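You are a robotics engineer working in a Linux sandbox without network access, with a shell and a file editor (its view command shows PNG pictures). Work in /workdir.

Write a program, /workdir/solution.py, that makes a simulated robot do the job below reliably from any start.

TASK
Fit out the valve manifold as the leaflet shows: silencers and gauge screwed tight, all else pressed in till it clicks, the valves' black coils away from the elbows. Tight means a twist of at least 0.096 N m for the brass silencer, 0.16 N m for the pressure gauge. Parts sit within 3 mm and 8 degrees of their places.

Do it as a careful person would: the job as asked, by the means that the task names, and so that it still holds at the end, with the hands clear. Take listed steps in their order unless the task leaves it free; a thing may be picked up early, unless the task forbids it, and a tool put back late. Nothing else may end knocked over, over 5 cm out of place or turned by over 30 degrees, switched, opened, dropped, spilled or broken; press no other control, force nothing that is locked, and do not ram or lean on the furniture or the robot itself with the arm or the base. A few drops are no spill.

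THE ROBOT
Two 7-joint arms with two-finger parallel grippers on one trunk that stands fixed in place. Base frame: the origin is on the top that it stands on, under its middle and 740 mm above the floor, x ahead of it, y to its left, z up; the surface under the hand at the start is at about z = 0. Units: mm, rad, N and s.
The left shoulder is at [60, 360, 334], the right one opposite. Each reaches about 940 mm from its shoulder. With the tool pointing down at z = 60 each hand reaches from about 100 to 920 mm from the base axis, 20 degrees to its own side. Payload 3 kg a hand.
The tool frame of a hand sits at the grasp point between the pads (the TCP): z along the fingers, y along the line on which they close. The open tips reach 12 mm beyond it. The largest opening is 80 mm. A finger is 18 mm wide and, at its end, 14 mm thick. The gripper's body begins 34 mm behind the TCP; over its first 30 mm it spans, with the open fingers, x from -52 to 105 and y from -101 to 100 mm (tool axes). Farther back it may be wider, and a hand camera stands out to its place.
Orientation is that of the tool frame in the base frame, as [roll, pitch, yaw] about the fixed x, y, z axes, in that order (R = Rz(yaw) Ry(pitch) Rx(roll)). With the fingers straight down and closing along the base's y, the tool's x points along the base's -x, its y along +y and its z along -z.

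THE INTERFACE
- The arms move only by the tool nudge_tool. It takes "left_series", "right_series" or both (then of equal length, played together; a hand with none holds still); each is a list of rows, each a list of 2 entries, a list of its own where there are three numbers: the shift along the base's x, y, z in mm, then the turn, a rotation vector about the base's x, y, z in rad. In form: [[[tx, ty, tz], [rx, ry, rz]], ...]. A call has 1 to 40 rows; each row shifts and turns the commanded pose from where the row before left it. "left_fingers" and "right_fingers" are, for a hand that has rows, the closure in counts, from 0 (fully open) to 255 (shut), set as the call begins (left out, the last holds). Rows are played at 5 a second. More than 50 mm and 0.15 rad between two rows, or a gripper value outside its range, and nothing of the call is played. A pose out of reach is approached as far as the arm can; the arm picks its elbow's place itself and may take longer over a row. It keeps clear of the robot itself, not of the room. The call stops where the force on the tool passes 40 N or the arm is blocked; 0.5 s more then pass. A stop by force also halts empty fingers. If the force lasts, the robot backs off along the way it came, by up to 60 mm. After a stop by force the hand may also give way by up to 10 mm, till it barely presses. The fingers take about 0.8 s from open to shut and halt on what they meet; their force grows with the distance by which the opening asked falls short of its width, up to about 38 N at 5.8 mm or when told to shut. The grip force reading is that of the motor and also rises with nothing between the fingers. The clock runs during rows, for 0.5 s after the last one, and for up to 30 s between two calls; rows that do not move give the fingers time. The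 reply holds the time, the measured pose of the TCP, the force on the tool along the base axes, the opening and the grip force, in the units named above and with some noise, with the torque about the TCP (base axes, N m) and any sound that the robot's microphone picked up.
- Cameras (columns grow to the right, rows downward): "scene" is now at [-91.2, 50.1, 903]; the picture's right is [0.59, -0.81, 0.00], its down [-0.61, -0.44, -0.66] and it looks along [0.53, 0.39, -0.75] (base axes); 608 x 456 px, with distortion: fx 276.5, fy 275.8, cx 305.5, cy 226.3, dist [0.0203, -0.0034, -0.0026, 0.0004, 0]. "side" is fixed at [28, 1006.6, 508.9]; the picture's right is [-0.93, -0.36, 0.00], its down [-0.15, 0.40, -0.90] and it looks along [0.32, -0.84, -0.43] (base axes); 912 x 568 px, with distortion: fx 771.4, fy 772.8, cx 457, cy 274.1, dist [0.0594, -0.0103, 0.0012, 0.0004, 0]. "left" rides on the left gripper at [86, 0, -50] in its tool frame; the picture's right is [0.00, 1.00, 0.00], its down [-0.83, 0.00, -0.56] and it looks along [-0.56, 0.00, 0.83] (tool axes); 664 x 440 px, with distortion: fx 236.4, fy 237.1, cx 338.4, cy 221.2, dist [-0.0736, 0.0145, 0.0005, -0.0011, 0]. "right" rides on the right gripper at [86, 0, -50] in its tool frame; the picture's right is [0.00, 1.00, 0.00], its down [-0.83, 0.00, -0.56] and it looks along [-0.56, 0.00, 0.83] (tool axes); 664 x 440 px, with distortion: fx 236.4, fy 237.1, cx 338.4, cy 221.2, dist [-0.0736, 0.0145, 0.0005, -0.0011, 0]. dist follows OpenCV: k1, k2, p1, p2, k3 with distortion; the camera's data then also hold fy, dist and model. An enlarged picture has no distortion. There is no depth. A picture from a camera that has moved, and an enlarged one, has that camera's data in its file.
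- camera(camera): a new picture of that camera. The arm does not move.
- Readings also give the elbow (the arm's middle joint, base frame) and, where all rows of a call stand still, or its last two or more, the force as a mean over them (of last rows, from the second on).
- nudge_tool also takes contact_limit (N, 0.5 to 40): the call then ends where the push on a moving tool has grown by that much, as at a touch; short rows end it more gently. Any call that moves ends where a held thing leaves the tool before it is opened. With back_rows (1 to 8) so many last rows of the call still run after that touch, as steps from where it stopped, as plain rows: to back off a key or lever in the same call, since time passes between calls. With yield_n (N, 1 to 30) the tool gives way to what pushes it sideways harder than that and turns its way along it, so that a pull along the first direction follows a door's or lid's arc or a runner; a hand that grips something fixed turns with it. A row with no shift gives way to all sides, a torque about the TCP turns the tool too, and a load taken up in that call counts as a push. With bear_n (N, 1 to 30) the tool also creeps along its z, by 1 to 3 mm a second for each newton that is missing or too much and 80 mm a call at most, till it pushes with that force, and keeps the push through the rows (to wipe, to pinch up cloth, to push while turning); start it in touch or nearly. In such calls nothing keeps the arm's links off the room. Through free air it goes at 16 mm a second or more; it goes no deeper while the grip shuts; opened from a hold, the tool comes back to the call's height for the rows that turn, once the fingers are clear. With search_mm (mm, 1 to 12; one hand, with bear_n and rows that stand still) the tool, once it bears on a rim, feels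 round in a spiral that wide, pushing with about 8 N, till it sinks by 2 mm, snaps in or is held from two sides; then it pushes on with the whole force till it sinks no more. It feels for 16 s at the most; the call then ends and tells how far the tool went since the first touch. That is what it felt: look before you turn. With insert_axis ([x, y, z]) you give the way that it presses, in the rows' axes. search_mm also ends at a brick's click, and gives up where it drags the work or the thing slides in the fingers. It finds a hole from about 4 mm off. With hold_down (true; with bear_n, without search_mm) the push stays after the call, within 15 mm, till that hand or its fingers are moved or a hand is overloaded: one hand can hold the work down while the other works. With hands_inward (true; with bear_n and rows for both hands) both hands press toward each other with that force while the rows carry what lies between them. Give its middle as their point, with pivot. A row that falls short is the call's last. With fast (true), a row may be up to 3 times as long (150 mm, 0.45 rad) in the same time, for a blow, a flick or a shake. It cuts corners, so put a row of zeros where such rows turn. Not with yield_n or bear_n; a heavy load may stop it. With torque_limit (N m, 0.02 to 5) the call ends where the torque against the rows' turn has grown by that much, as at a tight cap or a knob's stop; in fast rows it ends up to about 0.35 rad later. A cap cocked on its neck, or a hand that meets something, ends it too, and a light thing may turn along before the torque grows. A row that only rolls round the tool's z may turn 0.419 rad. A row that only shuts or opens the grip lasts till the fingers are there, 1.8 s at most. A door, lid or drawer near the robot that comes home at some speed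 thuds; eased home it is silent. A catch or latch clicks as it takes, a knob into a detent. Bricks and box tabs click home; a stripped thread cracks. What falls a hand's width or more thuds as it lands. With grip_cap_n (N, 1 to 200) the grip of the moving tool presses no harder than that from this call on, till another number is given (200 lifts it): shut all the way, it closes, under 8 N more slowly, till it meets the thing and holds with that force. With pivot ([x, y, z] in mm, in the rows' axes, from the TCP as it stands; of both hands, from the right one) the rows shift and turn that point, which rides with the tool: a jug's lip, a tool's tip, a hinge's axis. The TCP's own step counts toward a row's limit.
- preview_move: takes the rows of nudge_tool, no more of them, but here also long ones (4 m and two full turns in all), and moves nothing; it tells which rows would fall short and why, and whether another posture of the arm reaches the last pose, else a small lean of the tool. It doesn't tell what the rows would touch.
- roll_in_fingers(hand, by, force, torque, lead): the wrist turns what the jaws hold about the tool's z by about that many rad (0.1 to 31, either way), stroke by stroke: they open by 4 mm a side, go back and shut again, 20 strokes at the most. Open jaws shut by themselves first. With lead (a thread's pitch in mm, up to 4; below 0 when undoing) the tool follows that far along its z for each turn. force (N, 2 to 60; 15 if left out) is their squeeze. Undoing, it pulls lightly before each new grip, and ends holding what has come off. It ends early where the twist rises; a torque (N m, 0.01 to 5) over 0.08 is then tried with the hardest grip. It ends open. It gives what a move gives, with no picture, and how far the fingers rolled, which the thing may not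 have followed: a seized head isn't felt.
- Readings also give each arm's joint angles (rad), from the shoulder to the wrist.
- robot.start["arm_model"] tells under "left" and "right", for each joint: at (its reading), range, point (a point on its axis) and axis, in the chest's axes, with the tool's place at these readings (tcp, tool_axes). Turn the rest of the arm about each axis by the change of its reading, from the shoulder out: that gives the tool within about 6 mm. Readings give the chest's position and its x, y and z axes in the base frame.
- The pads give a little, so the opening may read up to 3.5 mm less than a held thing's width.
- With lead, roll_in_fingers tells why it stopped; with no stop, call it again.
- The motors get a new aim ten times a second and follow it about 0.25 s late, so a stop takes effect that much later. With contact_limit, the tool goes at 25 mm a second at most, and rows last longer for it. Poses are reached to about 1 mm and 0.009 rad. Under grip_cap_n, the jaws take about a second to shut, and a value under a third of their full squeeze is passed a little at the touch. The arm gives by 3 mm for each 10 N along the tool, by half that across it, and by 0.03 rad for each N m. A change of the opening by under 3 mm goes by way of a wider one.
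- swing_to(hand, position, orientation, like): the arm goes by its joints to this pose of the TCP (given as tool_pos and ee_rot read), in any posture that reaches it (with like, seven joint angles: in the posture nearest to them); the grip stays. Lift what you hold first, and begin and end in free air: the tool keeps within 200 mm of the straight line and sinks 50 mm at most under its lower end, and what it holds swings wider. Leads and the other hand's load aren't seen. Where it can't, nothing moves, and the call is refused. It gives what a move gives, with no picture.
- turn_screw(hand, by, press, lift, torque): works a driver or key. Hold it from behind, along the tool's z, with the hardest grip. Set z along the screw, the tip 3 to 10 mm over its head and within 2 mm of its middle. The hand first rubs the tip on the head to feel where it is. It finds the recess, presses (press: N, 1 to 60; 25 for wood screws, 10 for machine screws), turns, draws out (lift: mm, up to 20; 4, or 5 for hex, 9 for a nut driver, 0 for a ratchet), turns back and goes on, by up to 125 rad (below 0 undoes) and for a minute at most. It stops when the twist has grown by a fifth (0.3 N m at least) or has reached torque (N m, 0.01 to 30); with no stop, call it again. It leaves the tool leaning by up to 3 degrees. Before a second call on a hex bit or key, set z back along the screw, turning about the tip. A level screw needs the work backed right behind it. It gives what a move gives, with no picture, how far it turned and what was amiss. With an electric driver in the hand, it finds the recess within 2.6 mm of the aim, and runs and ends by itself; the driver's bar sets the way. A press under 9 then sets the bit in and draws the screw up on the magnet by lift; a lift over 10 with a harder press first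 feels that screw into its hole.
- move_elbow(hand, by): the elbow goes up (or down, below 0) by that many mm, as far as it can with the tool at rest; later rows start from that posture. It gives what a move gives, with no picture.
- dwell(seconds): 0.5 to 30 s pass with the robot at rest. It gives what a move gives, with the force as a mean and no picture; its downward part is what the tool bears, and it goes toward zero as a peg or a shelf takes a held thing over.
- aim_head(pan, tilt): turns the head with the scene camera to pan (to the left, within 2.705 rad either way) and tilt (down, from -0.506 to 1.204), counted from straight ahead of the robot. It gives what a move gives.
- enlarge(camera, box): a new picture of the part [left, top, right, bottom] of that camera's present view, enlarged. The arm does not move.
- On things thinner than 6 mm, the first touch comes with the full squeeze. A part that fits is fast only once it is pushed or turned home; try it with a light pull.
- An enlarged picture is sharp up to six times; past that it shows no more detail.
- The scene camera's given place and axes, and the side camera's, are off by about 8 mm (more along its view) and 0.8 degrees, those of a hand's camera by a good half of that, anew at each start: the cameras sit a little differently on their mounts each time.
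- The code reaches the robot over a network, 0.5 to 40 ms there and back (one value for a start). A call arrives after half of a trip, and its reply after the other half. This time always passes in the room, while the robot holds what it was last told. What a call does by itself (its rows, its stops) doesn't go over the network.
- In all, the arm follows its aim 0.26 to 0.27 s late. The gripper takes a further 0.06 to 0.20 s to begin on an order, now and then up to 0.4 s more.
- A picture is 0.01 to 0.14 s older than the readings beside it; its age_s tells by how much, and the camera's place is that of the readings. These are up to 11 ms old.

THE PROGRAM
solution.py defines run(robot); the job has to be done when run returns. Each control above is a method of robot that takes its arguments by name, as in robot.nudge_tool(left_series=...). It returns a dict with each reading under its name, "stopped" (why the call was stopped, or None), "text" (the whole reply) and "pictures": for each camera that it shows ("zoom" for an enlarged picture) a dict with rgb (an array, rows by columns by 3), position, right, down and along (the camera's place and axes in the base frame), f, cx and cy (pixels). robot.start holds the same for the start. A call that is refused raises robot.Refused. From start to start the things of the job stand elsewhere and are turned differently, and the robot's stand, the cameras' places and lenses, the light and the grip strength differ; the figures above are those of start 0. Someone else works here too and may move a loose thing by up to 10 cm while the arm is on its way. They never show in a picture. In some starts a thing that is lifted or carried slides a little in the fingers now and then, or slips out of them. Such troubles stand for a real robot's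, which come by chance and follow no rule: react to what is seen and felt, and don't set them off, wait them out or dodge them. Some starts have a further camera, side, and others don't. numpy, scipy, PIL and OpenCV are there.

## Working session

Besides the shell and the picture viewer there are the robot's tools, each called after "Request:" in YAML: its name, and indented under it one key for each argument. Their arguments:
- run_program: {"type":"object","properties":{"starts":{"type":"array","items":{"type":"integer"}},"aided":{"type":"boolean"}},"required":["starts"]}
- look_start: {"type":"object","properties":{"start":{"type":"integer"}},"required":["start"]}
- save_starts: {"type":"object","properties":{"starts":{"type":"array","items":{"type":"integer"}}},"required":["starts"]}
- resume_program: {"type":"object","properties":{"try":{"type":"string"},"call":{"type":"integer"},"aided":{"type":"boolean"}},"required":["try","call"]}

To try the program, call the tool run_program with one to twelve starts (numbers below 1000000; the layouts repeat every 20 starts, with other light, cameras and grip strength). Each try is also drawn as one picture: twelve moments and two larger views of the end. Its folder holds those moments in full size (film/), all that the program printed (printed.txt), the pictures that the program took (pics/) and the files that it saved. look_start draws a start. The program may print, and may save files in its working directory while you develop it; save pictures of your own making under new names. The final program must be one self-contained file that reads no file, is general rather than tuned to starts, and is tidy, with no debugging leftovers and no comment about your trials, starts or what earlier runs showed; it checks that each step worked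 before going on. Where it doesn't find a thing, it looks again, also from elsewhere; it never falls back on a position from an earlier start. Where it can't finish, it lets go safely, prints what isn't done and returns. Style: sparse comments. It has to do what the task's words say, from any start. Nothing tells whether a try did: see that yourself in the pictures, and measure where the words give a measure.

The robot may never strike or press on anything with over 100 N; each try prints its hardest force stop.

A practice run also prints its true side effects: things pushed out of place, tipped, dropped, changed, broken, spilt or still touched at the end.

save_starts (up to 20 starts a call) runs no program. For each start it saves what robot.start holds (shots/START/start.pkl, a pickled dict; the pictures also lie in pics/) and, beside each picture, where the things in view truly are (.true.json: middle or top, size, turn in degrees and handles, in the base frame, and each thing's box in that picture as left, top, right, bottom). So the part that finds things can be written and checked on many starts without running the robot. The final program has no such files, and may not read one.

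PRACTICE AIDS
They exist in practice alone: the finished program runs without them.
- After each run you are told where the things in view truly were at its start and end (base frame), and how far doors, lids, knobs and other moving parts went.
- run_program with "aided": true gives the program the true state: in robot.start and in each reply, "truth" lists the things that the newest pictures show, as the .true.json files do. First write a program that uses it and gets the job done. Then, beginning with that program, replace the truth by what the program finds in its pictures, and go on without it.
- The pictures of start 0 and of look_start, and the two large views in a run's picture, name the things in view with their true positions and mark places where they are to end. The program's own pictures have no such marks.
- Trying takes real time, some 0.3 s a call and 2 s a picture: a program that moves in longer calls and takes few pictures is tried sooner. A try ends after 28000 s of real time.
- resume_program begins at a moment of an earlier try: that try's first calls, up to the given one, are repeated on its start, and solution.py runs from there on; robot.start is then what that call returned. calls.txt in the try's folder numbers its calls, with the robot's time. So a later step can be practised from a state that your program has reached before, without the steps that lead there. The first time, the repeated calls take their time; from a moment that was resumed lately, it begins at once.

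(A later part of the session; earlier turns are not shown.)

```bash
cd /workdir && cat src/i_job.py
```

```text
# ---------------------------------------------------------------- the job

def unspun(kind, T, like):
    """The pose T of a round part, turned about its axis to match another."""
    if kind.repeat == 360:
        return T
    return T @ pose(R=turn(Z, np.degrees(angle_about(T[:3, 2], T[:3, 0], like[:3, 0]))))


class Job:
    """One part at a time is held: by this hand, with this grip."""

    def __init__(self, robot):
        self.rig = Rig(robot)
        self.world = World(self.rig)
        self.part = self.hand = self.grip = self.lay_up = self.lost = self.visit = None
        self.looks, self.setbacks = [], 0

    def work(self):
        for attempt in range(3):
            with contextlib.suppress(Trouble):
                self.world.begin()
                break
        else:
            raise Hopeless("the manifold could not be measured")
        for _ in range(3):
            for kind, hole in STEPS:
                self.fit(kind, hole)
            if self.review():
                return

    def fit(self, kind, hole):
        """One step of the leaflet, from whatever state it is in."""
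        for _ in range(30):
            standing = self.world.occupant(hole)
            if standing and standing.fast:
                return
            try:
                self.visit = None
                if self.part:
                    self.carry_on(hole)
                elif self.lost is not None:
                    point, self.lost = self.lost, None
                    self.world.look_round(point)
                elif standing:
                    self.fasten(standing)
                else:
                    self.fetch(kind, hole)
            except (Trouble, ValueError) as trouble:
                print(f"{kind.name}: {trouble}")
                SAY("TROUBLE", trouble, "" if isinstance(trouble, Trouble) else __import__("traceback").format_exc())  # DEV
                save()  # DEV
                self.recover()
        raise Hopeless(f"the {kind.name} could not be fitted")

    def recover(self):
        """A part that is gone will be looked for; one that gives trouble twice will be put down."""
        if self.visit:
            self.world.mishaps.append(self.visit)
        if not self.part:
            return
        self.rig.set_fingers(self.hand, 0)
        self.looks, self.setbacks = [], self.setbacks + 1
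        if self.rig.opening(self.hand) < 3:
            self.lost = self.rig.tool(self.hand)[:3, 3] * [1, 1, 0]
            self.world.parts.remove(self.part)
            self.release(30)
        elif self.setbacks > 1 and self.lay_up is None:
            self.lay_up = top_side(self.part.kind, self.grip)

    def approach(self, visit, empty):
        """Brings a hand to the beginning of its path, with the other one out of the way."""
        self.visit = visit
        self.rig.park(OTHER[visit.hand])
        if empty:
            self.rig.set_fingers(visit.hand, visit.opening)
        self.rig.arrive(visit.hand, visit.path)

    # ---- holding

    def held_pose(self):
        return self.rig.tool(self.hand) @ inverse(self.grip.pose)

    def hold(self, part, hand, grip):
        self.part, self.hand, self.grip, self.looks, part.pose = part, hand, grip, [], None
        self.rig.loads = {hand: apply(inverse(grip.pose), part.kind.skin), OTHER[hand]: np.zeros((0, 3))}

    def release(self, opening):
        self.rig.loads[self.hand] = np.zeros((0, 3))
        self.part, self.lay_up, self.setbacks = None, None, 0
        self.rig.set_fingers(self.hand, opening)

    def held_sight(self, hand):
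        return self.world.sight(self.rig.picture(hand, self.part.kind.centre(self.held_pose()), 120), backdrop=False)

    def glance(self, sight):
        """How the held part looks to its own hand's camera: a pose in the tool's frame and its mark."""
        tool = self.rig.tool(self.hand)
        T, merit = mark(self.part.kind, self.held_pose(), [sight], reaches=(3, 2, 1.2, 0.7, 0.5),
                        stiffness=(0.7, 1.5, 0.7, 1, 1, 0.7), axes=tool[:3, :3])
        return inverse(tool) @ unspun(self.part.kind, T, self.held_pose()), merit

    def verify(self):
        """Whether the part still sits in the fingers as it was measured; if not, it is measured anew."""
        self.feel()
        TAG[0] = "glance"  # DEV
        if self.looks:
            T, merit = self.glance(self.held_sight(self.hand))
            SAY(" glance", merit, self.looks[-1][1], local(self.looks[-1][0], T, np.eye(3)))  # DEV
            if any(np.less(gap(T, U), (1.2, 3)).all() and merit > good - 0.3 for U, good in self.looks):
                return True
            self.looks.append((T, merit))
        self.show()
        self.measure()
        return False

    def feel(self):
        if self.rig.opening(self.hand) < 3:
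            raise Trouble("the part has slipped out of the fingers")

    def show(self):
        """Brings the other hand's camera to the held part, and if need be the part to the middle."""
        rig, hand = self.rig, self.hand
        ways = np.array([direction(azimuth, tilt) for azimuth in range(0, 360, 20) for tilt in (50, 68)])
        for in_place in (True, False):
            if not in_place:
                R = rig.tool(hand)[:3, :3]
                middle = np.array([pose([x, 0, 170], turn(Z, yaw) @ R) for x in (340, 400) for yaw in range(0, 360, 30)])
                rig.travel(hand, rig.choose(hand, middle)[1])
            local, centre = ways @ rig.tool(hand)[:3, :3], self.part.kind.centre(self.held_pose())
            costs = 4 * np.abs(np.abs(local[:, 1]) - 0.65) + 8 * np.maximum(-local[:, 2] - 0.45, 0)
            with contextlib.suppress(Trouble):
                return rig.face(OTHER[hand], centre, np.vstack([centre + ways[costs < 2] * far for far in (280, 350)]),
                                np.r_[costs[costs < 2], costs[costs < 2] + 1])
        raise Trouble("the other hand cannot look at the part")

    def measure(self):
        """Finds from both hands' cameras how the part sits in the fingers."""
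        self.feel()
        kind, expected, tool = self.part.kind, self.held_pose(), self.rig.tool(self.hand)
        TAG[0] = "held"  # DEV
        sights = [self.held_sight(hand) for hand in (self.hand, OTHER[self.hand])]
        T, merit = fit_held(kind, expected, sights, tool)
        SAY("held", describe(kind, T), merit, self.rig.opening(self.hand))  # DEV
        if merit < 0.7:
            raise Trouble("the part is not seen clearly in the fingers")
        T = unspun(kind, T, expected)
        unchanged = self.looks * bool(np.less(gap(expected, T), (0.7, 2)).all())
        self.hold(self.part, self.hand, Grip(inverse(T) @ tool, self.grip.width))
        self.looks = unchanged + [self.glance(sights[0])]

    def descend(self, visit):
        """Follows a visit's path down with empty fingers and shuts them."""
        rig, hand = self.rig, visit.hand
        rig.move(hand, visit.path[1], contact_limit=6)
        for _ in range(2):
            if gap(rig.tool(hand), visit.path[1])[0] < 38 and gap(rig.tool(hand), visit.path[2])[0] > 2:
                rig.move(hand, visit.path[2], speed=4, rest=1, contact_limit=4)
        if gap(rig.tool(hand), visit.path[2])[0] > 3:
            rig.move(hand, visit.path[0])
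            raise Trouble("the fingers met something")
        rig.set_fingers(hand, 0)

    # ---- taking

    def fetch(self, kind, hole):
        """Takes the handiest part of a kind, or else a part that is in its way."""
        world = self.world
        world.complete(kind)
        visit, rough, part = min(((*Planner(world, part, hole).fetching(), part) for part in world.loose(kind)),
                                 key=lambda option: option[0].cost)
        if visit.hand:
            return self.pick(part, visit, rough)
        for part in world.loose(kind):
            places = np.array([kind.centre(part.pose), world.seat(hole)[:3, 3]])
            near = sorted((other for other in world.loose() if other is not part),
                          key=lambda other: distances(apply(other.pose, other.kind.skin), places).min())
            for count, other in enumerate(near[:4], 1):
                if Planner(world, part, hole, near[:count]).fetching()[0].hand:
                    visit, rough = Planner(world, other).fetching()
                    if visit.hand:
                        return self.pick(other, visit, rough, aside=True)
        for part in world.loose(kind):
            world.inspect(part)
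        raise Trouble("there is no room for the hand")

    def pick(self, part, visit, rough, aside=False):
        rig, world, hand, kind = self.rig, self.world, visit.hand, part.kind
        SAY("pick", describe(kind, part.pose), hand, visit.cost, visit.grip.width, visit.opening, tilt_of(visit.path[2]), rough, aside)  # DEV
        self.approach(visit, True)
        TAG[0] = "hover"  # DEV
        seen = world.sight(rig.picture(hand, kind.centre(part.pose), 130), [part])
        T, merit = mark(kind, part.pose, [seen], stiffness=(1, 1, 3, 3, 3, 1))
        SAY(" hover", merit, local(part.pose, T, np.eye(3)))  # DEV
        if (merit < 0.7 or gap(T, part.pose)[0] > 2) and not part.doubted:
            return self.check(part)
        try:
            self.descend(visit)
        except Trouble:
            self.check(part)
            raise
        if rig.opening(hand) < 3:
            rig.set_fingers(hand, visit.opening)
            rig.move(hand, visit.path[0])
            self.check(part)
            raise Trouble("the fingers shut on nothing")
        up, width = part.pose[2, :3], rig.opening(hand) + 1
        self.hold(part, hand, Grip(inverse(part.pose) @ rig.tool(hand), width if rough else visit.grip.width))
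        world.update()
        if rough or aside:
            self.lay_up = up if rough else top_side(kind, self.grip)
        rig.withdraw(hand, visit.path)
        rig.nudge(hand, max(rig.too_low(rig.aims[hand], width, rig.loads[hand]), 0) * Z)

    def check(self, part):
        """Has another close look at a loose part, which may have been moved."""
        before = part.pose
        if self.world.inspect(part):
            part.doubted = gap(before, unspun(part.kind, part.pose, before))[0] < 2
        else:
            self.lost = part.kind.centre(before) * [1, 1, 0]

    # ---- the three ways on

    def carry_on(self, hole):
        if not self.looks and self.setbacks < 3:
            self.verify()
        planner = Planner(self.world, self.part, hole)
        if self.lay_up is None:
            seating = planner.seating(self.hand, self.grip)
            passing = planner.passing(self.hand, self.grip) if seating.cost > 6 else NO_WAY
            SAY("onward", seating.cost, passing.cost)  # DEV
            if seating.cost <= min(passing.cost, planner.detour):
                return self.insert(seating, hole)
            if passing.cost <= planner.detour:
                give, take = planner.meeting(self.hand, self.grip, passing.grip)
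                if give.hand:
                    return self.hand_over(give, take)
            self.lay_up = top_side(self.part.kind, self.grip)
        self.put_down(planner.putting(self.hand, self.grip, self.lay_up))

    def put_down(self, visit):
        rig, part, hand = self.rig, self.part, self.hand
        if not visit.hand:
            raise Trouble("no place to put the part down")
        SAY("put", visit.cost, visit.path[2][:3, 3])  # DEV
        self.approach(visit, False)
        if self.looks and not self.verify():
            return
        rig.move(hand, visit.path[1], contact_limit=6)
        if gap(rig.tool(hand), visit.path[1])[0] < 5:
            rig.move(hand, shifted(visit.path[2], -1.5 * Z), speed=3, rest=1, contact_limit=3)
        self.feel()
        rig.move(hand, rig.tool(hand))
        part.pose, part.moves, part.doubted = self.held_pose(), part.moves + 1, False
        self.release(max(visit.opening, rig.opening(hand) + 10))
        self.world.update()
        rig.move(hand, visit.path[1], speed=8)
        self.check(part)

    def hand_over(self, give, take):
        rig, giver, taker = self.rig, give.hand, take.hand
        SAY("pass", give.cost, take.grip.width, take.grip.pose[:3, 3], take.grip.pose[:3, 2])  # DEV
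        self.approach(give, False)
        rig.set_fingers(taker, take.opening)
        try:
            rig.arrive(taker, take.path, hands_meet=True)
            self.measure()
            if pass_gap(self.grip, take.grip, 4) < 1:
                raise Trouble("the part has slid in the fingers")
            self.descend(take._replace(path=drawn_back(self.held_pose() @ take.grip.pose, np.array([70, 35, 0]))))
            SAY(" taken", rig.opening(taker), rig.force(taker))  # DEV
            if abs(rig.opening(taker) + 1 - take.grip.width) > 4:
                rig.set_fingers(taker, take.opening)
                rig.move(taker, take.path[0])
                raise Trouble("the other hand did not get hold of the part")
            grip = Grip(inverse(self.held_pose()) @ rig.tool(taker), take.grip.width)
            rig.set_fingers(giver, give.opening)
            self.hold(self.part, taker, grip)
            rig.move(giver, drawn_back(rig.tool(giver), 70), speed=8)
            self.measure()
        finally:
            rig.park(OTHER[self.hand])

    def insert(self, visit, hole):
        rig, part, hand, kind = self.rig, self.part, self.hand, self.part.kind
        SAY("insert", hand, visit.cost, visit.opening, tilt_of(visit.path[2]), visit.grip.pose[:3, 3])  # DEV
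        self.approach(visit, False)
        if not self.verify():
            return
        rig.go(hand, visit.path[1])
        seat = unspun(kind, self.world.seat(hole), self.held_pose())
        T = seat @ self.grip.pose
        rig.go(hand, shifted(T, (kind.stem + 4) * Z), speed=8, rest=2)
        rig.clicked = False
        self.set_in(T)
        self.press(hand, [5] if kind.torque else [19, 25], T[2, 3])
        fast = coaxial(self.grip) and self.screw(hand, kind) if kind.torque else rig.clicked
        part.pose, part.hole = seat, hole
        self.release(max(visit.opening, rig.opening(hand)))
        self.confirm(part, visit, fast)

    def set_in(self, T):
        """Lowers the held part till its stem is in the hole; T is the tool's pose with the part seated."""
        rig, hand, kind = self.rig, self.hand, self.part.kind

        def sunk():
            return kind.stem - (rig.tool(hand)[2, 3] - T[2, 3])

        rig.move(hand, shifted(T, 4 * Z), speed=1.5, contact_limit=4)
        SAY(" lowered", sunk(), rig.force(hand))  # DEV
        for feeling in ({"yield_n": 1}, {"search_mm": 4}):
            if sunk() < min(kind.entry - 1, 4):
                rig.bear(hand, 8, **feeling)
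                SAY(" searched", sunk(), rig.force(hand), local(T, rig.tool(hand), np.eye(3)), feeling)  # DEV
        if rig.opening(hand) < 3 or sunk() < kind.entry / 2:
            rig.nudge(hand, 35 * Z, speed=8)
            raise Trouble("the part did not go into its hole")

    def press(self, hand, forces, seated):
        """Presses down, giving way sideways, till it clicks; gives how far the tool is above its seated height."""
        rig = self.rig
        for force in forces:
            if not rig.clicked:
                rig.bear(hand, force, yield_n=2)
                SAY(" pressed", rig.force(hand), rig.tool(hand)[2, 3] - seated, rig.clicked)  # DEV
        high = rig.tool(hand)[2, 3] - seated
        rig.move(hand, rig.tool(hand), rest=1)
        return high

    def screw(self, hand, kind):
        """Rolls a part home; whether it came up tight."""
        start = self.rig.tool(hand)
        for _ in range(8):
            stopped = self.rig.roll(hand, by=31, force=15, torque=1.3 * kind.torque, lead=kind.lead)
            if np.linalg.norm(difference(start, self.rig.tool(hand))[:2]) > 4:
                break
            if stopped:
                return "rose to the torque" in stopped
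        return False

    # ---- in the hole

    def confirm(self, part, visit, fast):
        """Lifts the hand and looks how the part stands in its hole."""
        self.rig.withdraw(visit.hand, visit.path)
        TAG[0] = "judge"  # DEV
        self.judge(part, fast, [self.rig.picture(visit.hand, part.kind.centre(part.pose), 130)])

    def judge(self, part, fast, views):
        """A part counts as fast only if it is also seen to sit right; if it isn't seen, it counts as loose."""
        world, kind, seat = self.world, part.kind, self.world.seat(part.hole)
        starts = [seat @ pose(up * Z, turn(Z, yaw)) for up in (0, 3, 6) for yaw in (0, 20, -20)]

        def faults(T):
            return np.greater([T[2, 3] - seat[2, 3], gap(seat, unspun(kind, T, seat))[1]], [2, 6])

        for close in (False, True):
            if close:
                views = [world.close_view(part, [])]
                views.append(world.close_view(part, views))
            sights = [world.sight(view, [part]) for view in views]
            T, merit = max((mark(kind, T, sights, stiffness=(20, 20, 0.3, 10, 10, 0.3)) for T in starts),
                           key=lambda fitted: fitted[1] - 0.12 * fast * faults(fitted[0]).any())
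            SAY(" judged", describe(kind, T), merit, T[2, 3] - seat[2, 3], faults(T), fast)  # DEV
            right = merit > 0.6 and not faults(T).any()
            if right:
                break
        part.pose, part.fast = seat if fast and right else T, fast and right
        if merit < 0.6 or faults(T)[1]:
            part.hole = None
            self.check(part)
        world.update()

    def fasten(self, part):
        """Screws tight, or presses in with the fingertips, a part that stands in its hole."""
        rig, kind = self.rig, part.kind
        visit = Planner(self.world, part, part.hole).fastening()
        if not visit.hand:
            raise Trouble("there is no room to fasten it")
        hand = visit.hand
        SAY("fasten", describe(kind, part.pose), hand, visit.cost)  # DEV
        part.tries[hand] += 1
        self.approach(visit, True)
        if kind.torque:
            self.descend(visit)
            fast = self.screw(hand, kind)
            rig.set_fingers(hand, visit.opening)
        else:
            rig.clicked = False
            rig.move(hand, shifted(visit.path[2], 2 * Z), speed=8, contact_limit=4)
            high = self.press(hand, (22, 30), (self.world.seat(part.hole) @ visit.grip.pose)[2, 3])
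            fast = rig.clicked or part.tries.total() > 1 and high < 1.3
        self.confirm(part, visit, fast)

    def review(self):
        """Looks the whole manifold over once more; whether all is in place."""
        rig, world, views = self.rig, self.world, []
        hand = world.hands_for(world.site)[0]
        rig.park(OTHER[hand])
        TAG[0] = "review"  # DEV
        for y, azimuth in itertools.product((60, -40), (150, 300)):
            point = world.plate[:3, 3] + [0, y, 15]
            eyes = np.array([point + direction(azimuth + off, 30) * 230 for off in (0, 30, -30, 60, -60)])
            with contextlib.suppress(Trouble):
                views.append(rig.look(hand, point, eyes, 230, np.arange(5) / 2))
        for part in [part for part in world.parts if part.fast]:
            with contextlib.suppress(Trouble):
                self.judge(part, True, views)
        return not self.undone()

    def undone(self):
        return [kind.name for kind, hole in STEPS if not getattr(self.world.occupant(hole), "fast", False)]

    def finish(self):
        with contextlib.suppress(Trouble):
            if self.part:
                up = top_side(self.part.kind, self.grip)
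                self.put_down(Planner(self.world, self.part).putting(self.hand, self.grip, up))
        for hand in HANDS:
            with contextlib.suppress(Trouble):
                self.rig.park(hand)


def run(robot):
    job = Job(robot)
    JOB.append(job)  # DEV
    try:
        job.work()
    except Hopeless as reason:
        print(f"Giving up: {reason}.")
    finally:  # DEV
        save()  # DEV
    job.finish()
    print("Not fitted: " + ", ".join(job.undone()) if job.undone() else "The manifold is fitted out.")
```

```bash
cd /workdir && cat src/c_rig.py
```

```text
@functools.lru_cache(maxsize=8)
def smoothed(view):
    return cv2.GaussianBlur(view.rgb.astype(np.float32), (0, 0), 0.8)


class View:
    """An enlarged picture of a hand camera."""

    def __init__(self, picture, hand, rig):
        self.rgb, self.hand, self.tool, self.mounts = picture["rgb"], hand, rig.tool(hand), rig.mounts
        self.hands = [(rig.opening(h), rig.tool(h)) for h in HANDS]
        self.f, self.centre = picture["f"], np.array([picture["cx"], picture["cy"]])
        self.size = np.array(self.rgb.shape[1::-1])

    @property
    def pose(self):
        return self.tool @ self.mounts[self.hand]

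    def scale(self, point):
        """Pixels to the millimetre at a point."""
        return self.f / max((point - self.pose[:3, 3]) @ self.pose[:3, 2], 1)

    def project(self, points, T=None):
        T = self.pose if T is None else T
        local = (points - T[:3, 3]) @ T[:3, :3]
        return local[..., :2] / np.maximum(local[..., 2:], 1) * self.f + self.centre

    def rays(self, pixels, T=None):
        T = self.pose if T is None else T
        flat = (pixels - self.centre) / self.f
        return flat @ T[:3, :2].T + T[:3, 2]

    def on_plane(self, pixels, z, T=None):
        T = self.pose if T is None else T
        rays = self.rays(pixels, T)
        return T[:3, 3] + rays * (z - T[2, 3]) / np.minimum(rays[..., 2:], -1e-3)

    def shows(self, pixels, border=0):
        return ((pixels >= border) & (pixels <= self.size - 1 - border)).all(-1)


class Rig:
    """The robot with its readings, its pictures and its ways round what stands on the bench."""

    MAST = np.linspace([20, 0, 0], [-100, 0, 900], 12)
    SIDE_WALL = -505
    GIVE = np.array([0.15, 0.15, 0.3])
    PARKED = {"left": np.array([0.42, -0.45, 0, 0.95, 0, 1.3, 0]), "right": np.array([0, -0.45, 0, 0.95, 0, 1.3, 0])}

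    def __init__(self, robot):
        self.robot, self.state = robot, robot.start
        chest = np.array(robot.start["chest position"])
        self.arms = {h: Arm(robot.start["arm_model"][h], chest) for h in HANDS}
        self.mounts = {h: CAMERA for h in HANDS}
        self.loads = {h: np.zeros((0, 3)) for h in HANDS}
        self.aims = {h: self.tool(h) for h in HANDS}
        self.furniture, self.floor, self.clicked = None, None, False

    def call(self, name, **arguments):
        try:
            reply = getattr(self.robot, name)(**arguments)
        except self.robot.Refused as refusal:
            raise Refusal(f"{name} was refused: {refusal}") from refusal
        TRUTH[0] = reply.get("truth")  # DEV
        NOTE(name, arguments, reply)  # DEV
        if "left_tool_pos" in reply:
            self.state = reply
        self.clicked |= any(word in str(reply.get("heard")) for word in ("snap", "click"))
        return reply

    def tool(self, hand):
        return pose(self.state[hand + "_tool_pos"],
                    Rotation.from_euler("xyz", self.state[hand + "_ee_rot"]).as_matrix())

    def joints(self, hand):
        return np.array(self.state[hand + "_joint angles"])

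    def opening(self, hand):
        return self.state[hand + "_opening"]

    def force(self, hand):
        return np.array(self.state[hand + "_contact_force"])

    # ---- room for the arms

    def clearance(self, hand, q, other_q=None, at_work=False, hands_meet=False):
        """Free millimetres round the arm, beyond the margins, for each of the postures q.

        The things near a hand that is at work, and a hand that it meets, are checked more finely elsewhere.
        """
        arm = self.arms[hand]
        centres, tools = arm.body(q)
        points = apply(tools, np.vstack([hand_skin(round(self.opening(hand)), 20), self.loads[hand]]))
        balls, radii = centres[:, LINK >= 2], RADIUS[LINK >= 2]
        other_q = self.joints(OTHER[hand]) if other_q is None else other_q
        others, other_tool = (a[0] for a in self.arms[OTHER[hand]].body(other_q[None]))
        others, other_radii = np.vstack([others, self.MAST]), np.r_[RADIUS, np.full(len(self.MAST), 70)]
        other_hand = np.vstack([PALM, fingers(self.opening(OTHER[hand])), [[[-35, -35, -20], [35, 35, 45]]]])
        local, alone = inverse(other_tool), at_work and not hands_meet
        spare = 25 if hands_meet else 3 if at_work else 15
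        gaps = [arm.self_clearance(centres, tools) - 24,
                (balls[..., 2] - radii).min(1) - 75,
                (balls[..., 1] - radii).min(1) - self.SIDE_WALL,
                (self.furniture.query(balls, distance_upper_bound=150)[0] - radii).min(1) - spare,
                (distances(balls, others) - radii[:, None] - other_radii).min((1, 2)) - (12 if alone else 22),
                (distances(points, others) - other_radii).min((1, 2)) - 26,
                (box_distance(apply(local, balls)[:, :, None], other_hand) - radii).min(1) - 26]
        if not at_work:
            gaps.append(self.floor.headroom(points) - 10)
        if not hands_meet:
            gaps.append(box_distance(apply(local, points), other_hand) - 15)
        GAPS[:] = gaps  # DEV
        return np.min(gaps, 0)

    def too_low(self, T, opening, load=np.zeros((0, 3))):
        """By how much a hand at T is under the height from which it can travel."""
        return 12 - self.floor.headroom(apply(T, np.vstack([hand_skin(round(opening), 20), load])))

    def escapes(self, hand, q):
        """Some postures that may lead out of a tight place: the tool shifted, or the whole arm raised."""
        arm, count = self.arms[hand], 16
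        shifts = (RNG.normal(0, 50, (count, 3)) + 60 * Z) * RNG.uniform(0.5, 2, (count, 1))
        near = arm.follow(shifted(arm.tcp(q), shifts), np.tile(q, (count, 1)))
        raised = q + RNG.random((6, 1)) * (self.PARKED[hand] - q) * (RNG.random((6, 7)) < [0.4, 1, 0.4, 0.6, 0, 0, 0])
        return RNG.permutation(np.vstack([near[np.isfinite(near[:, 0])], raised]))

    def route(self, hand, goal, direct):
        """Postures that lead to the goal through free air."""
        arm, start = self.arms[hand], self.joints(hand)
        ends = np.minimum(self.clearance(hand, np.array([start, goal])) - 2, 0)

        def passable(a, b):
            q = np.linspace(a, b, int(np.abs(b - a).max() / 0.035) + 3)
            away = np.abs(q[:, None] - [start, goal]).max(2)
            need = np.minimum(ends + 150 * away, 8).min(1)
            return all((self.clearance(hand, q[k::4]) >= need[k::4]).all() for k in (2, 0, 1, 3)
                       if len(q) > k)

        if direct and passable(start, goal):
            return [goal]
        nodes, known = np.array([start, goal]), {(0, 1): False}
        for spread in (0.15, 0.25, 0.35, 0.5, 0.7):
            q = start + RNG.random((60, 1)) * (goal - start) + RNG.normal(0, spread, (60, 7))
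            q[:, 1] -= RNG.random(60) * 0.4
            for q in (self.escapes(hand, start), self.escapes(hand, goal), np.clip(q, arm.low + 0.22, arm.high - 0.22)):
                nodes = np.vstack([nodes, q[self.clearance(hand, q) > 14][:14]])
            cost = np.linalg.norm(nodes[:, None] - nodes, axis=2) + 0.4
            for _ in range(60):
                for (i, j), free in known.items():
                    cost[i, j] = cost[j, i] = cost[i, j] if free else 0
                before = dijkstra(cost, indices=1, return_predecessors=True)[1]
                if before[0] < 0:
                    break
                path = [0]
                while path[-1] != 1:
                    path.append(before[path[-1]])
                for edge in zip(path, path[1:]):
                    if edge not in known:
                        known[edge] = passable(*nodes[list(edge)])
                    if not known[edge]:
                        break
                else:
                    return list(nodes[path[1:]])
        raise Trouble("no free way for the arm")

    def swing(self, hand, q, T=None, retries=2):
        """Goes straight by the joints to the posture q; in legs, where the robot might choose another way."""
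        arm, half = self.arms[hand], (self.joints(hand) + q) / 2
        way = arm.tcp(np.linspace(self.joints(hand), q, 9))
        bow = way - np.linspace(way[0], way[-1], 9)
        lean = np.linalg.norm(bow[:, 2, :3], axis=1).max() if len(self.loads[hand]) else 0
        if np.linalg.norm(bow[:, :3, 3], axis=1).max() < 150 and bow[:, 2, 3].min() > -35 and lean < 0.13:
            T = way[-1] if T is None else T
            try:
                reply = self.call("swing_to", hand=hand, position=T[:3, 3].tolist(), like=q.tolist(),
                                  orientation=Rotation.from_matrix(T[:3, :3]).as_euler("xyz").tolist())
            except Refusal:
                SAY("refused", hand, self.joints(hand), q, retries, self.joints(OTHER[hand]), __import__("sys").exc_info()[1])  # DEV
                if not retries:
                    raise
                retries -= 1
            else:
                self.aims[hand] = self.tool(hand) if reply["stopped"] else T
                dev = self.joints(hand) - q  # DEV
                if np.abs(dev).max() > 0.35: print("  swing dev", hand, q.round(2), dev.round(2))  # DEV
                if reply["stopped"]:
                    raise Trouble(reply["stopped"])
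                return
        self.swing(hand, half, None, retries)
        self.swing(hand, q, T, retries)

    def travel(self, hand, goal, T=None):
        """Brings the arm to the posture goal, whose tool pose is T."""
        low = self.too_low(self.tool(hand), self.opening(hand), self.loads[hand])
        if low > 5:
            self.nudge(hand, min(low, 90) * Z)
        for direct in (True, False, False):
            with contextlib.suppress(Refusal):
                for q in self.route(hand, goal, direct)[:-1]:
                    self.swing(hand, q)
                return self.swing(hand, goal, T)
        raise Trouble("the arm would not swing there")

    def choose(self, hand, poses, costs=0, margin=5, **options):
        """The handiest free posture for one of the tool poses: its index and joint angles."""
        arm = self.arms[hand]
        index, q = arm.postures(poses)
        if len(q):
            cost = (arm.awkwardness(q) + 0.35 * np.linalg.norm(q - self.joints(hand), axis=1)
                    + np.broadcast_to(costs, len(poses))[index])
            order = np.argsort(cost)
            for batch in batches(order, 24):
                free = batch[self.clearance(hand, q[batch], **options) > margin]
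                if len(free):
                    return index[free[0]], q[free[0]]
        raise Trouble("no free posture")

    def reach(self, hand, path, other_q=None, margin=0, **options):
        """A posture from which the arm can follow a short path of tool poses: its cost and joint angles."""
        arm = self.arms[hand]
        other_q = self.PARKED[OTHER[hand]] if other_q is None else other_q
        q = arm.postures(path[0][None])[1][:, None]
        for T in path[1:]:
            q = q[np.isfinite(q[:, -1, 0])]
            if len(q):
                q = np.concatenate([q, arm.follow(np.tile(T, (len(q), 1, 1)), q[:, -1])[:, None]], 1)
        q = q[(arm.slack(q) > 0.1).all((1, 2))]
        costs = arm.awkwardness(q).max(1) + 2 * np.maximum(np.abs(q[:, -1] - q[:, 0]).max(1) - 0.5, 0)
        order = np.argsort(costs)
        for batch in (order[:4], order[4::3]):
            if len(batch):
                free = self.clearance(hand, q[batch].reshape(-1, 7), other_q, at_work=True, **options)
                free = free.reshape(len(batch), -1).min(1)
                total = np.where(free > margin, costs[batch] + np.maximum(15 - free, 0) / 10, np.inf)
                if np.isfinite(total.min()):
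                    return total.min(), q[batch[total.argmin()], 0]
        return np.inf, None

    def arrive(self, hand, path, **options):
        """Brings a hand to the beginning of a path, in a posture from which it can follow it."""
        q = self.reach(hand, path, self.joints(OTHER[hand]), **options)[1]
        if q is None:
            raise Trouble("the arm cannot get there")
        self.travel(hand, q, path[0])

    # ---- short straight moves

    def move(self, hand, T, speed=30, rest=0, **options):
        """Takes the tool straight to T at speed mm a row, and then rests for some rows."""
        step = difference(self.aims[hand], T)
        n = int(np.ceil(max(np.linalg.norm(step[:3]) / speed, np.linalg.norm(step[3:]) / 0.12, 1e-6)))
        n = min(n, 40 - rest)
        rows = [(step / n).reshape(2, 3).tolist()] * n + [[[0, 0, 0], [0, 0, 0]]] * rest
        reply = self.call("nudge_tool", **{hand + "_series": rows}, **options)
        short = any("out of reach" in key for key in reply)
        if reply["stopped"] or short:
            T = self.tool(hand)
        elif "bear_n" in options:
            T = shifted(self.tool(hand), -self.GIVE * self.force(hand))
        self.aims[hand] = T
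        return reply

    def go(self, hand, T, **options):
        """A straight move that should meet nothing."""
        reply = self.move(hand, T, **options)
        if reply["stopped"] or gap(self.tool(hand), T)[0] > 4:
            raise Trouble(f"the hand did not get there: {reply['stopped']}")

    def set_fingers(self, hand, opening):
        self.nudge(hand, np.zeros(3), **{hand + "_fingers": int(np.clip(round(255 * (1 - opening / 80)), 0, 255))})

    def nudge(self, hand, by, **options):
        return self.move(hand, shifted(self.aims[hand], by), **options)

    def bear(self, hand, force, **options):
        return self.nudge(hand, np.zeros(3), rest=12, bear_n=force, insert_axis=[0, 0, -1], **options)

    def withdraw(self, hand, path):
        """Goes back along a path, from wherever near its end the tool is."""
        self.nudge(hand, (path[1] - path[2])[:3, 3], speed=8)
        self.nudge(hand, (path[0] - path[1])[:3, 3])

    def roll(self, hand, **options):
        reply = self.call("roll_in_fingers", hand=hand, **options)
        self.aims[hand] = self.tool(hand)
        return reply["stopped"]

    # ---- pictures

    def picture(self, hand, point, width):
        """An enlarged picture that is about width mm wide round a point."""
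        lens = self.robot.start["pictures"][hand]
        size = np.array(lens["rgb"].shape[1::-1])
        local = apply(inverse(self.tool(hand) @ self.mounts[hand]), np.array([point], float))[0]
        flat = local[:2] / local[2]
        r2 = flat @ flat
        middle = flat * (1 + lens["dist"][0] * r2 + lens["dist"][1] * r2 ** 2) * lens["f"]
        half = size / 2 * np.clip(width * lens["f"] / local[2] / size[0], 1 / 6, 1)
        middle = np.clip(middle + [lens["cx"], lens["cy"]], half, size - half)
        return self.enlarge(hand, np.r_[middle - half, middle + half])

    def enlarge(self, hand, box):
        box = np.round(box).astype(int).tolist()
        zoom = self.call("enlarge", camera=hand, box=box)["pictures"]["zoom"]
        view = View(zoom, hand, self)
        keep(view, TAG[0], q=[self.joints(h) for h in HANDS], time=self.state["time"], truth=TRUTH[0])  # DEV
        return view

    def face(self, hand, point, eyes, costs=0, askew=0):
        """Brings a camera to one of the eyes, with a point in view and askew degrees off its axis."""
        turns = np.array([pointing_down(yaw) @ turn(Y, pitch) @ turn(X, roll)
                          for yaw in range(0, 360, 30) for pitch in (-25, 0, 25) for roll in (-25, 0, 25)])
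        costs = np.repeat(np.broadcast_to(costs, len(eyes)), len(turns))
        eyes, turns = np.repeat(eyes, len(turns), 0), np.tile(turns, (len(eyes), 1, 1))
        sight = ((point - eyes)[:, None] @ turns @ CAMERA[:3, :3])[:, 0]
        across, below = np.degrees(np.arctan2(sight[:, :2].T, sight[:, 2]))
        good = (np.abs(across - askew) < 20) & (below > -26) & (below < 3)
        poses = pose(eyes - turns @ CAMERA[:3, 3], turns)[good]
        i, q = self.choose(hand, poses, (costs + 1.5 * (1 + turns[:, 2, 2]) + np.abs(across - askew) / 60)[good], 10)
        self.travel(hand, q, poses[i])

    def look(self, hand, point, eyes, width, *preferences):
        self.face(hand, point, eyes, *preferences)
        return self.picture(hand, point, width)

    def sweep(self, hand, eye, region):
        """Up to four pictures of a region of the bench from about the eye."""
        tried = list(itertools.product((0, 60, 120), (0, 180, 30, -30, 90, -90), (30, 15)))
        turns = np.array([pointing_down(yaw) @ turn(Y, pitch) for _, yaw, pitch in tried])
        poses = pose(eye + np.outer([out for out, _, _ in tried], X) - turns @ CAMERA[:3, 3], turns)
        costs = [out / 25 + 3 * abs(np.sin(np.radians(yaw))) + (pitch < 30) for out, yaw, pitch in tried]
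        i, q = self.choose(hand, poses, costs, 10)
        self.travel(hand, q, poses[i])
        lens = self.robot.start["pictures"][hand]
        whole, views = View(lens, hand, self), []
        for corner in itertools.product((0.14, 0.49), (0.02, 0.36)):
            covered = whole.on_plane((corner + RNG.random((200, 2)) * 0.37) * whole.size, 0)
            if ((covered > region[0]) & (covered < region[1]))[:, :2].all(1).mean() > 0.2:
                views.append(self.enlarge(hand, np.r_[corner, np.add(corner, 0.37)] * np.tile(whole.size, 2)))
        return views

    def park(self, hand):
        """Takes an arm up and out of the other's way."""
        if gap(self.tool(hand), self.arms[hand].tcp(self.PARKED[hand])[0])[0] > 30:
            self.travel(hand, self.PARKED[hand])
```

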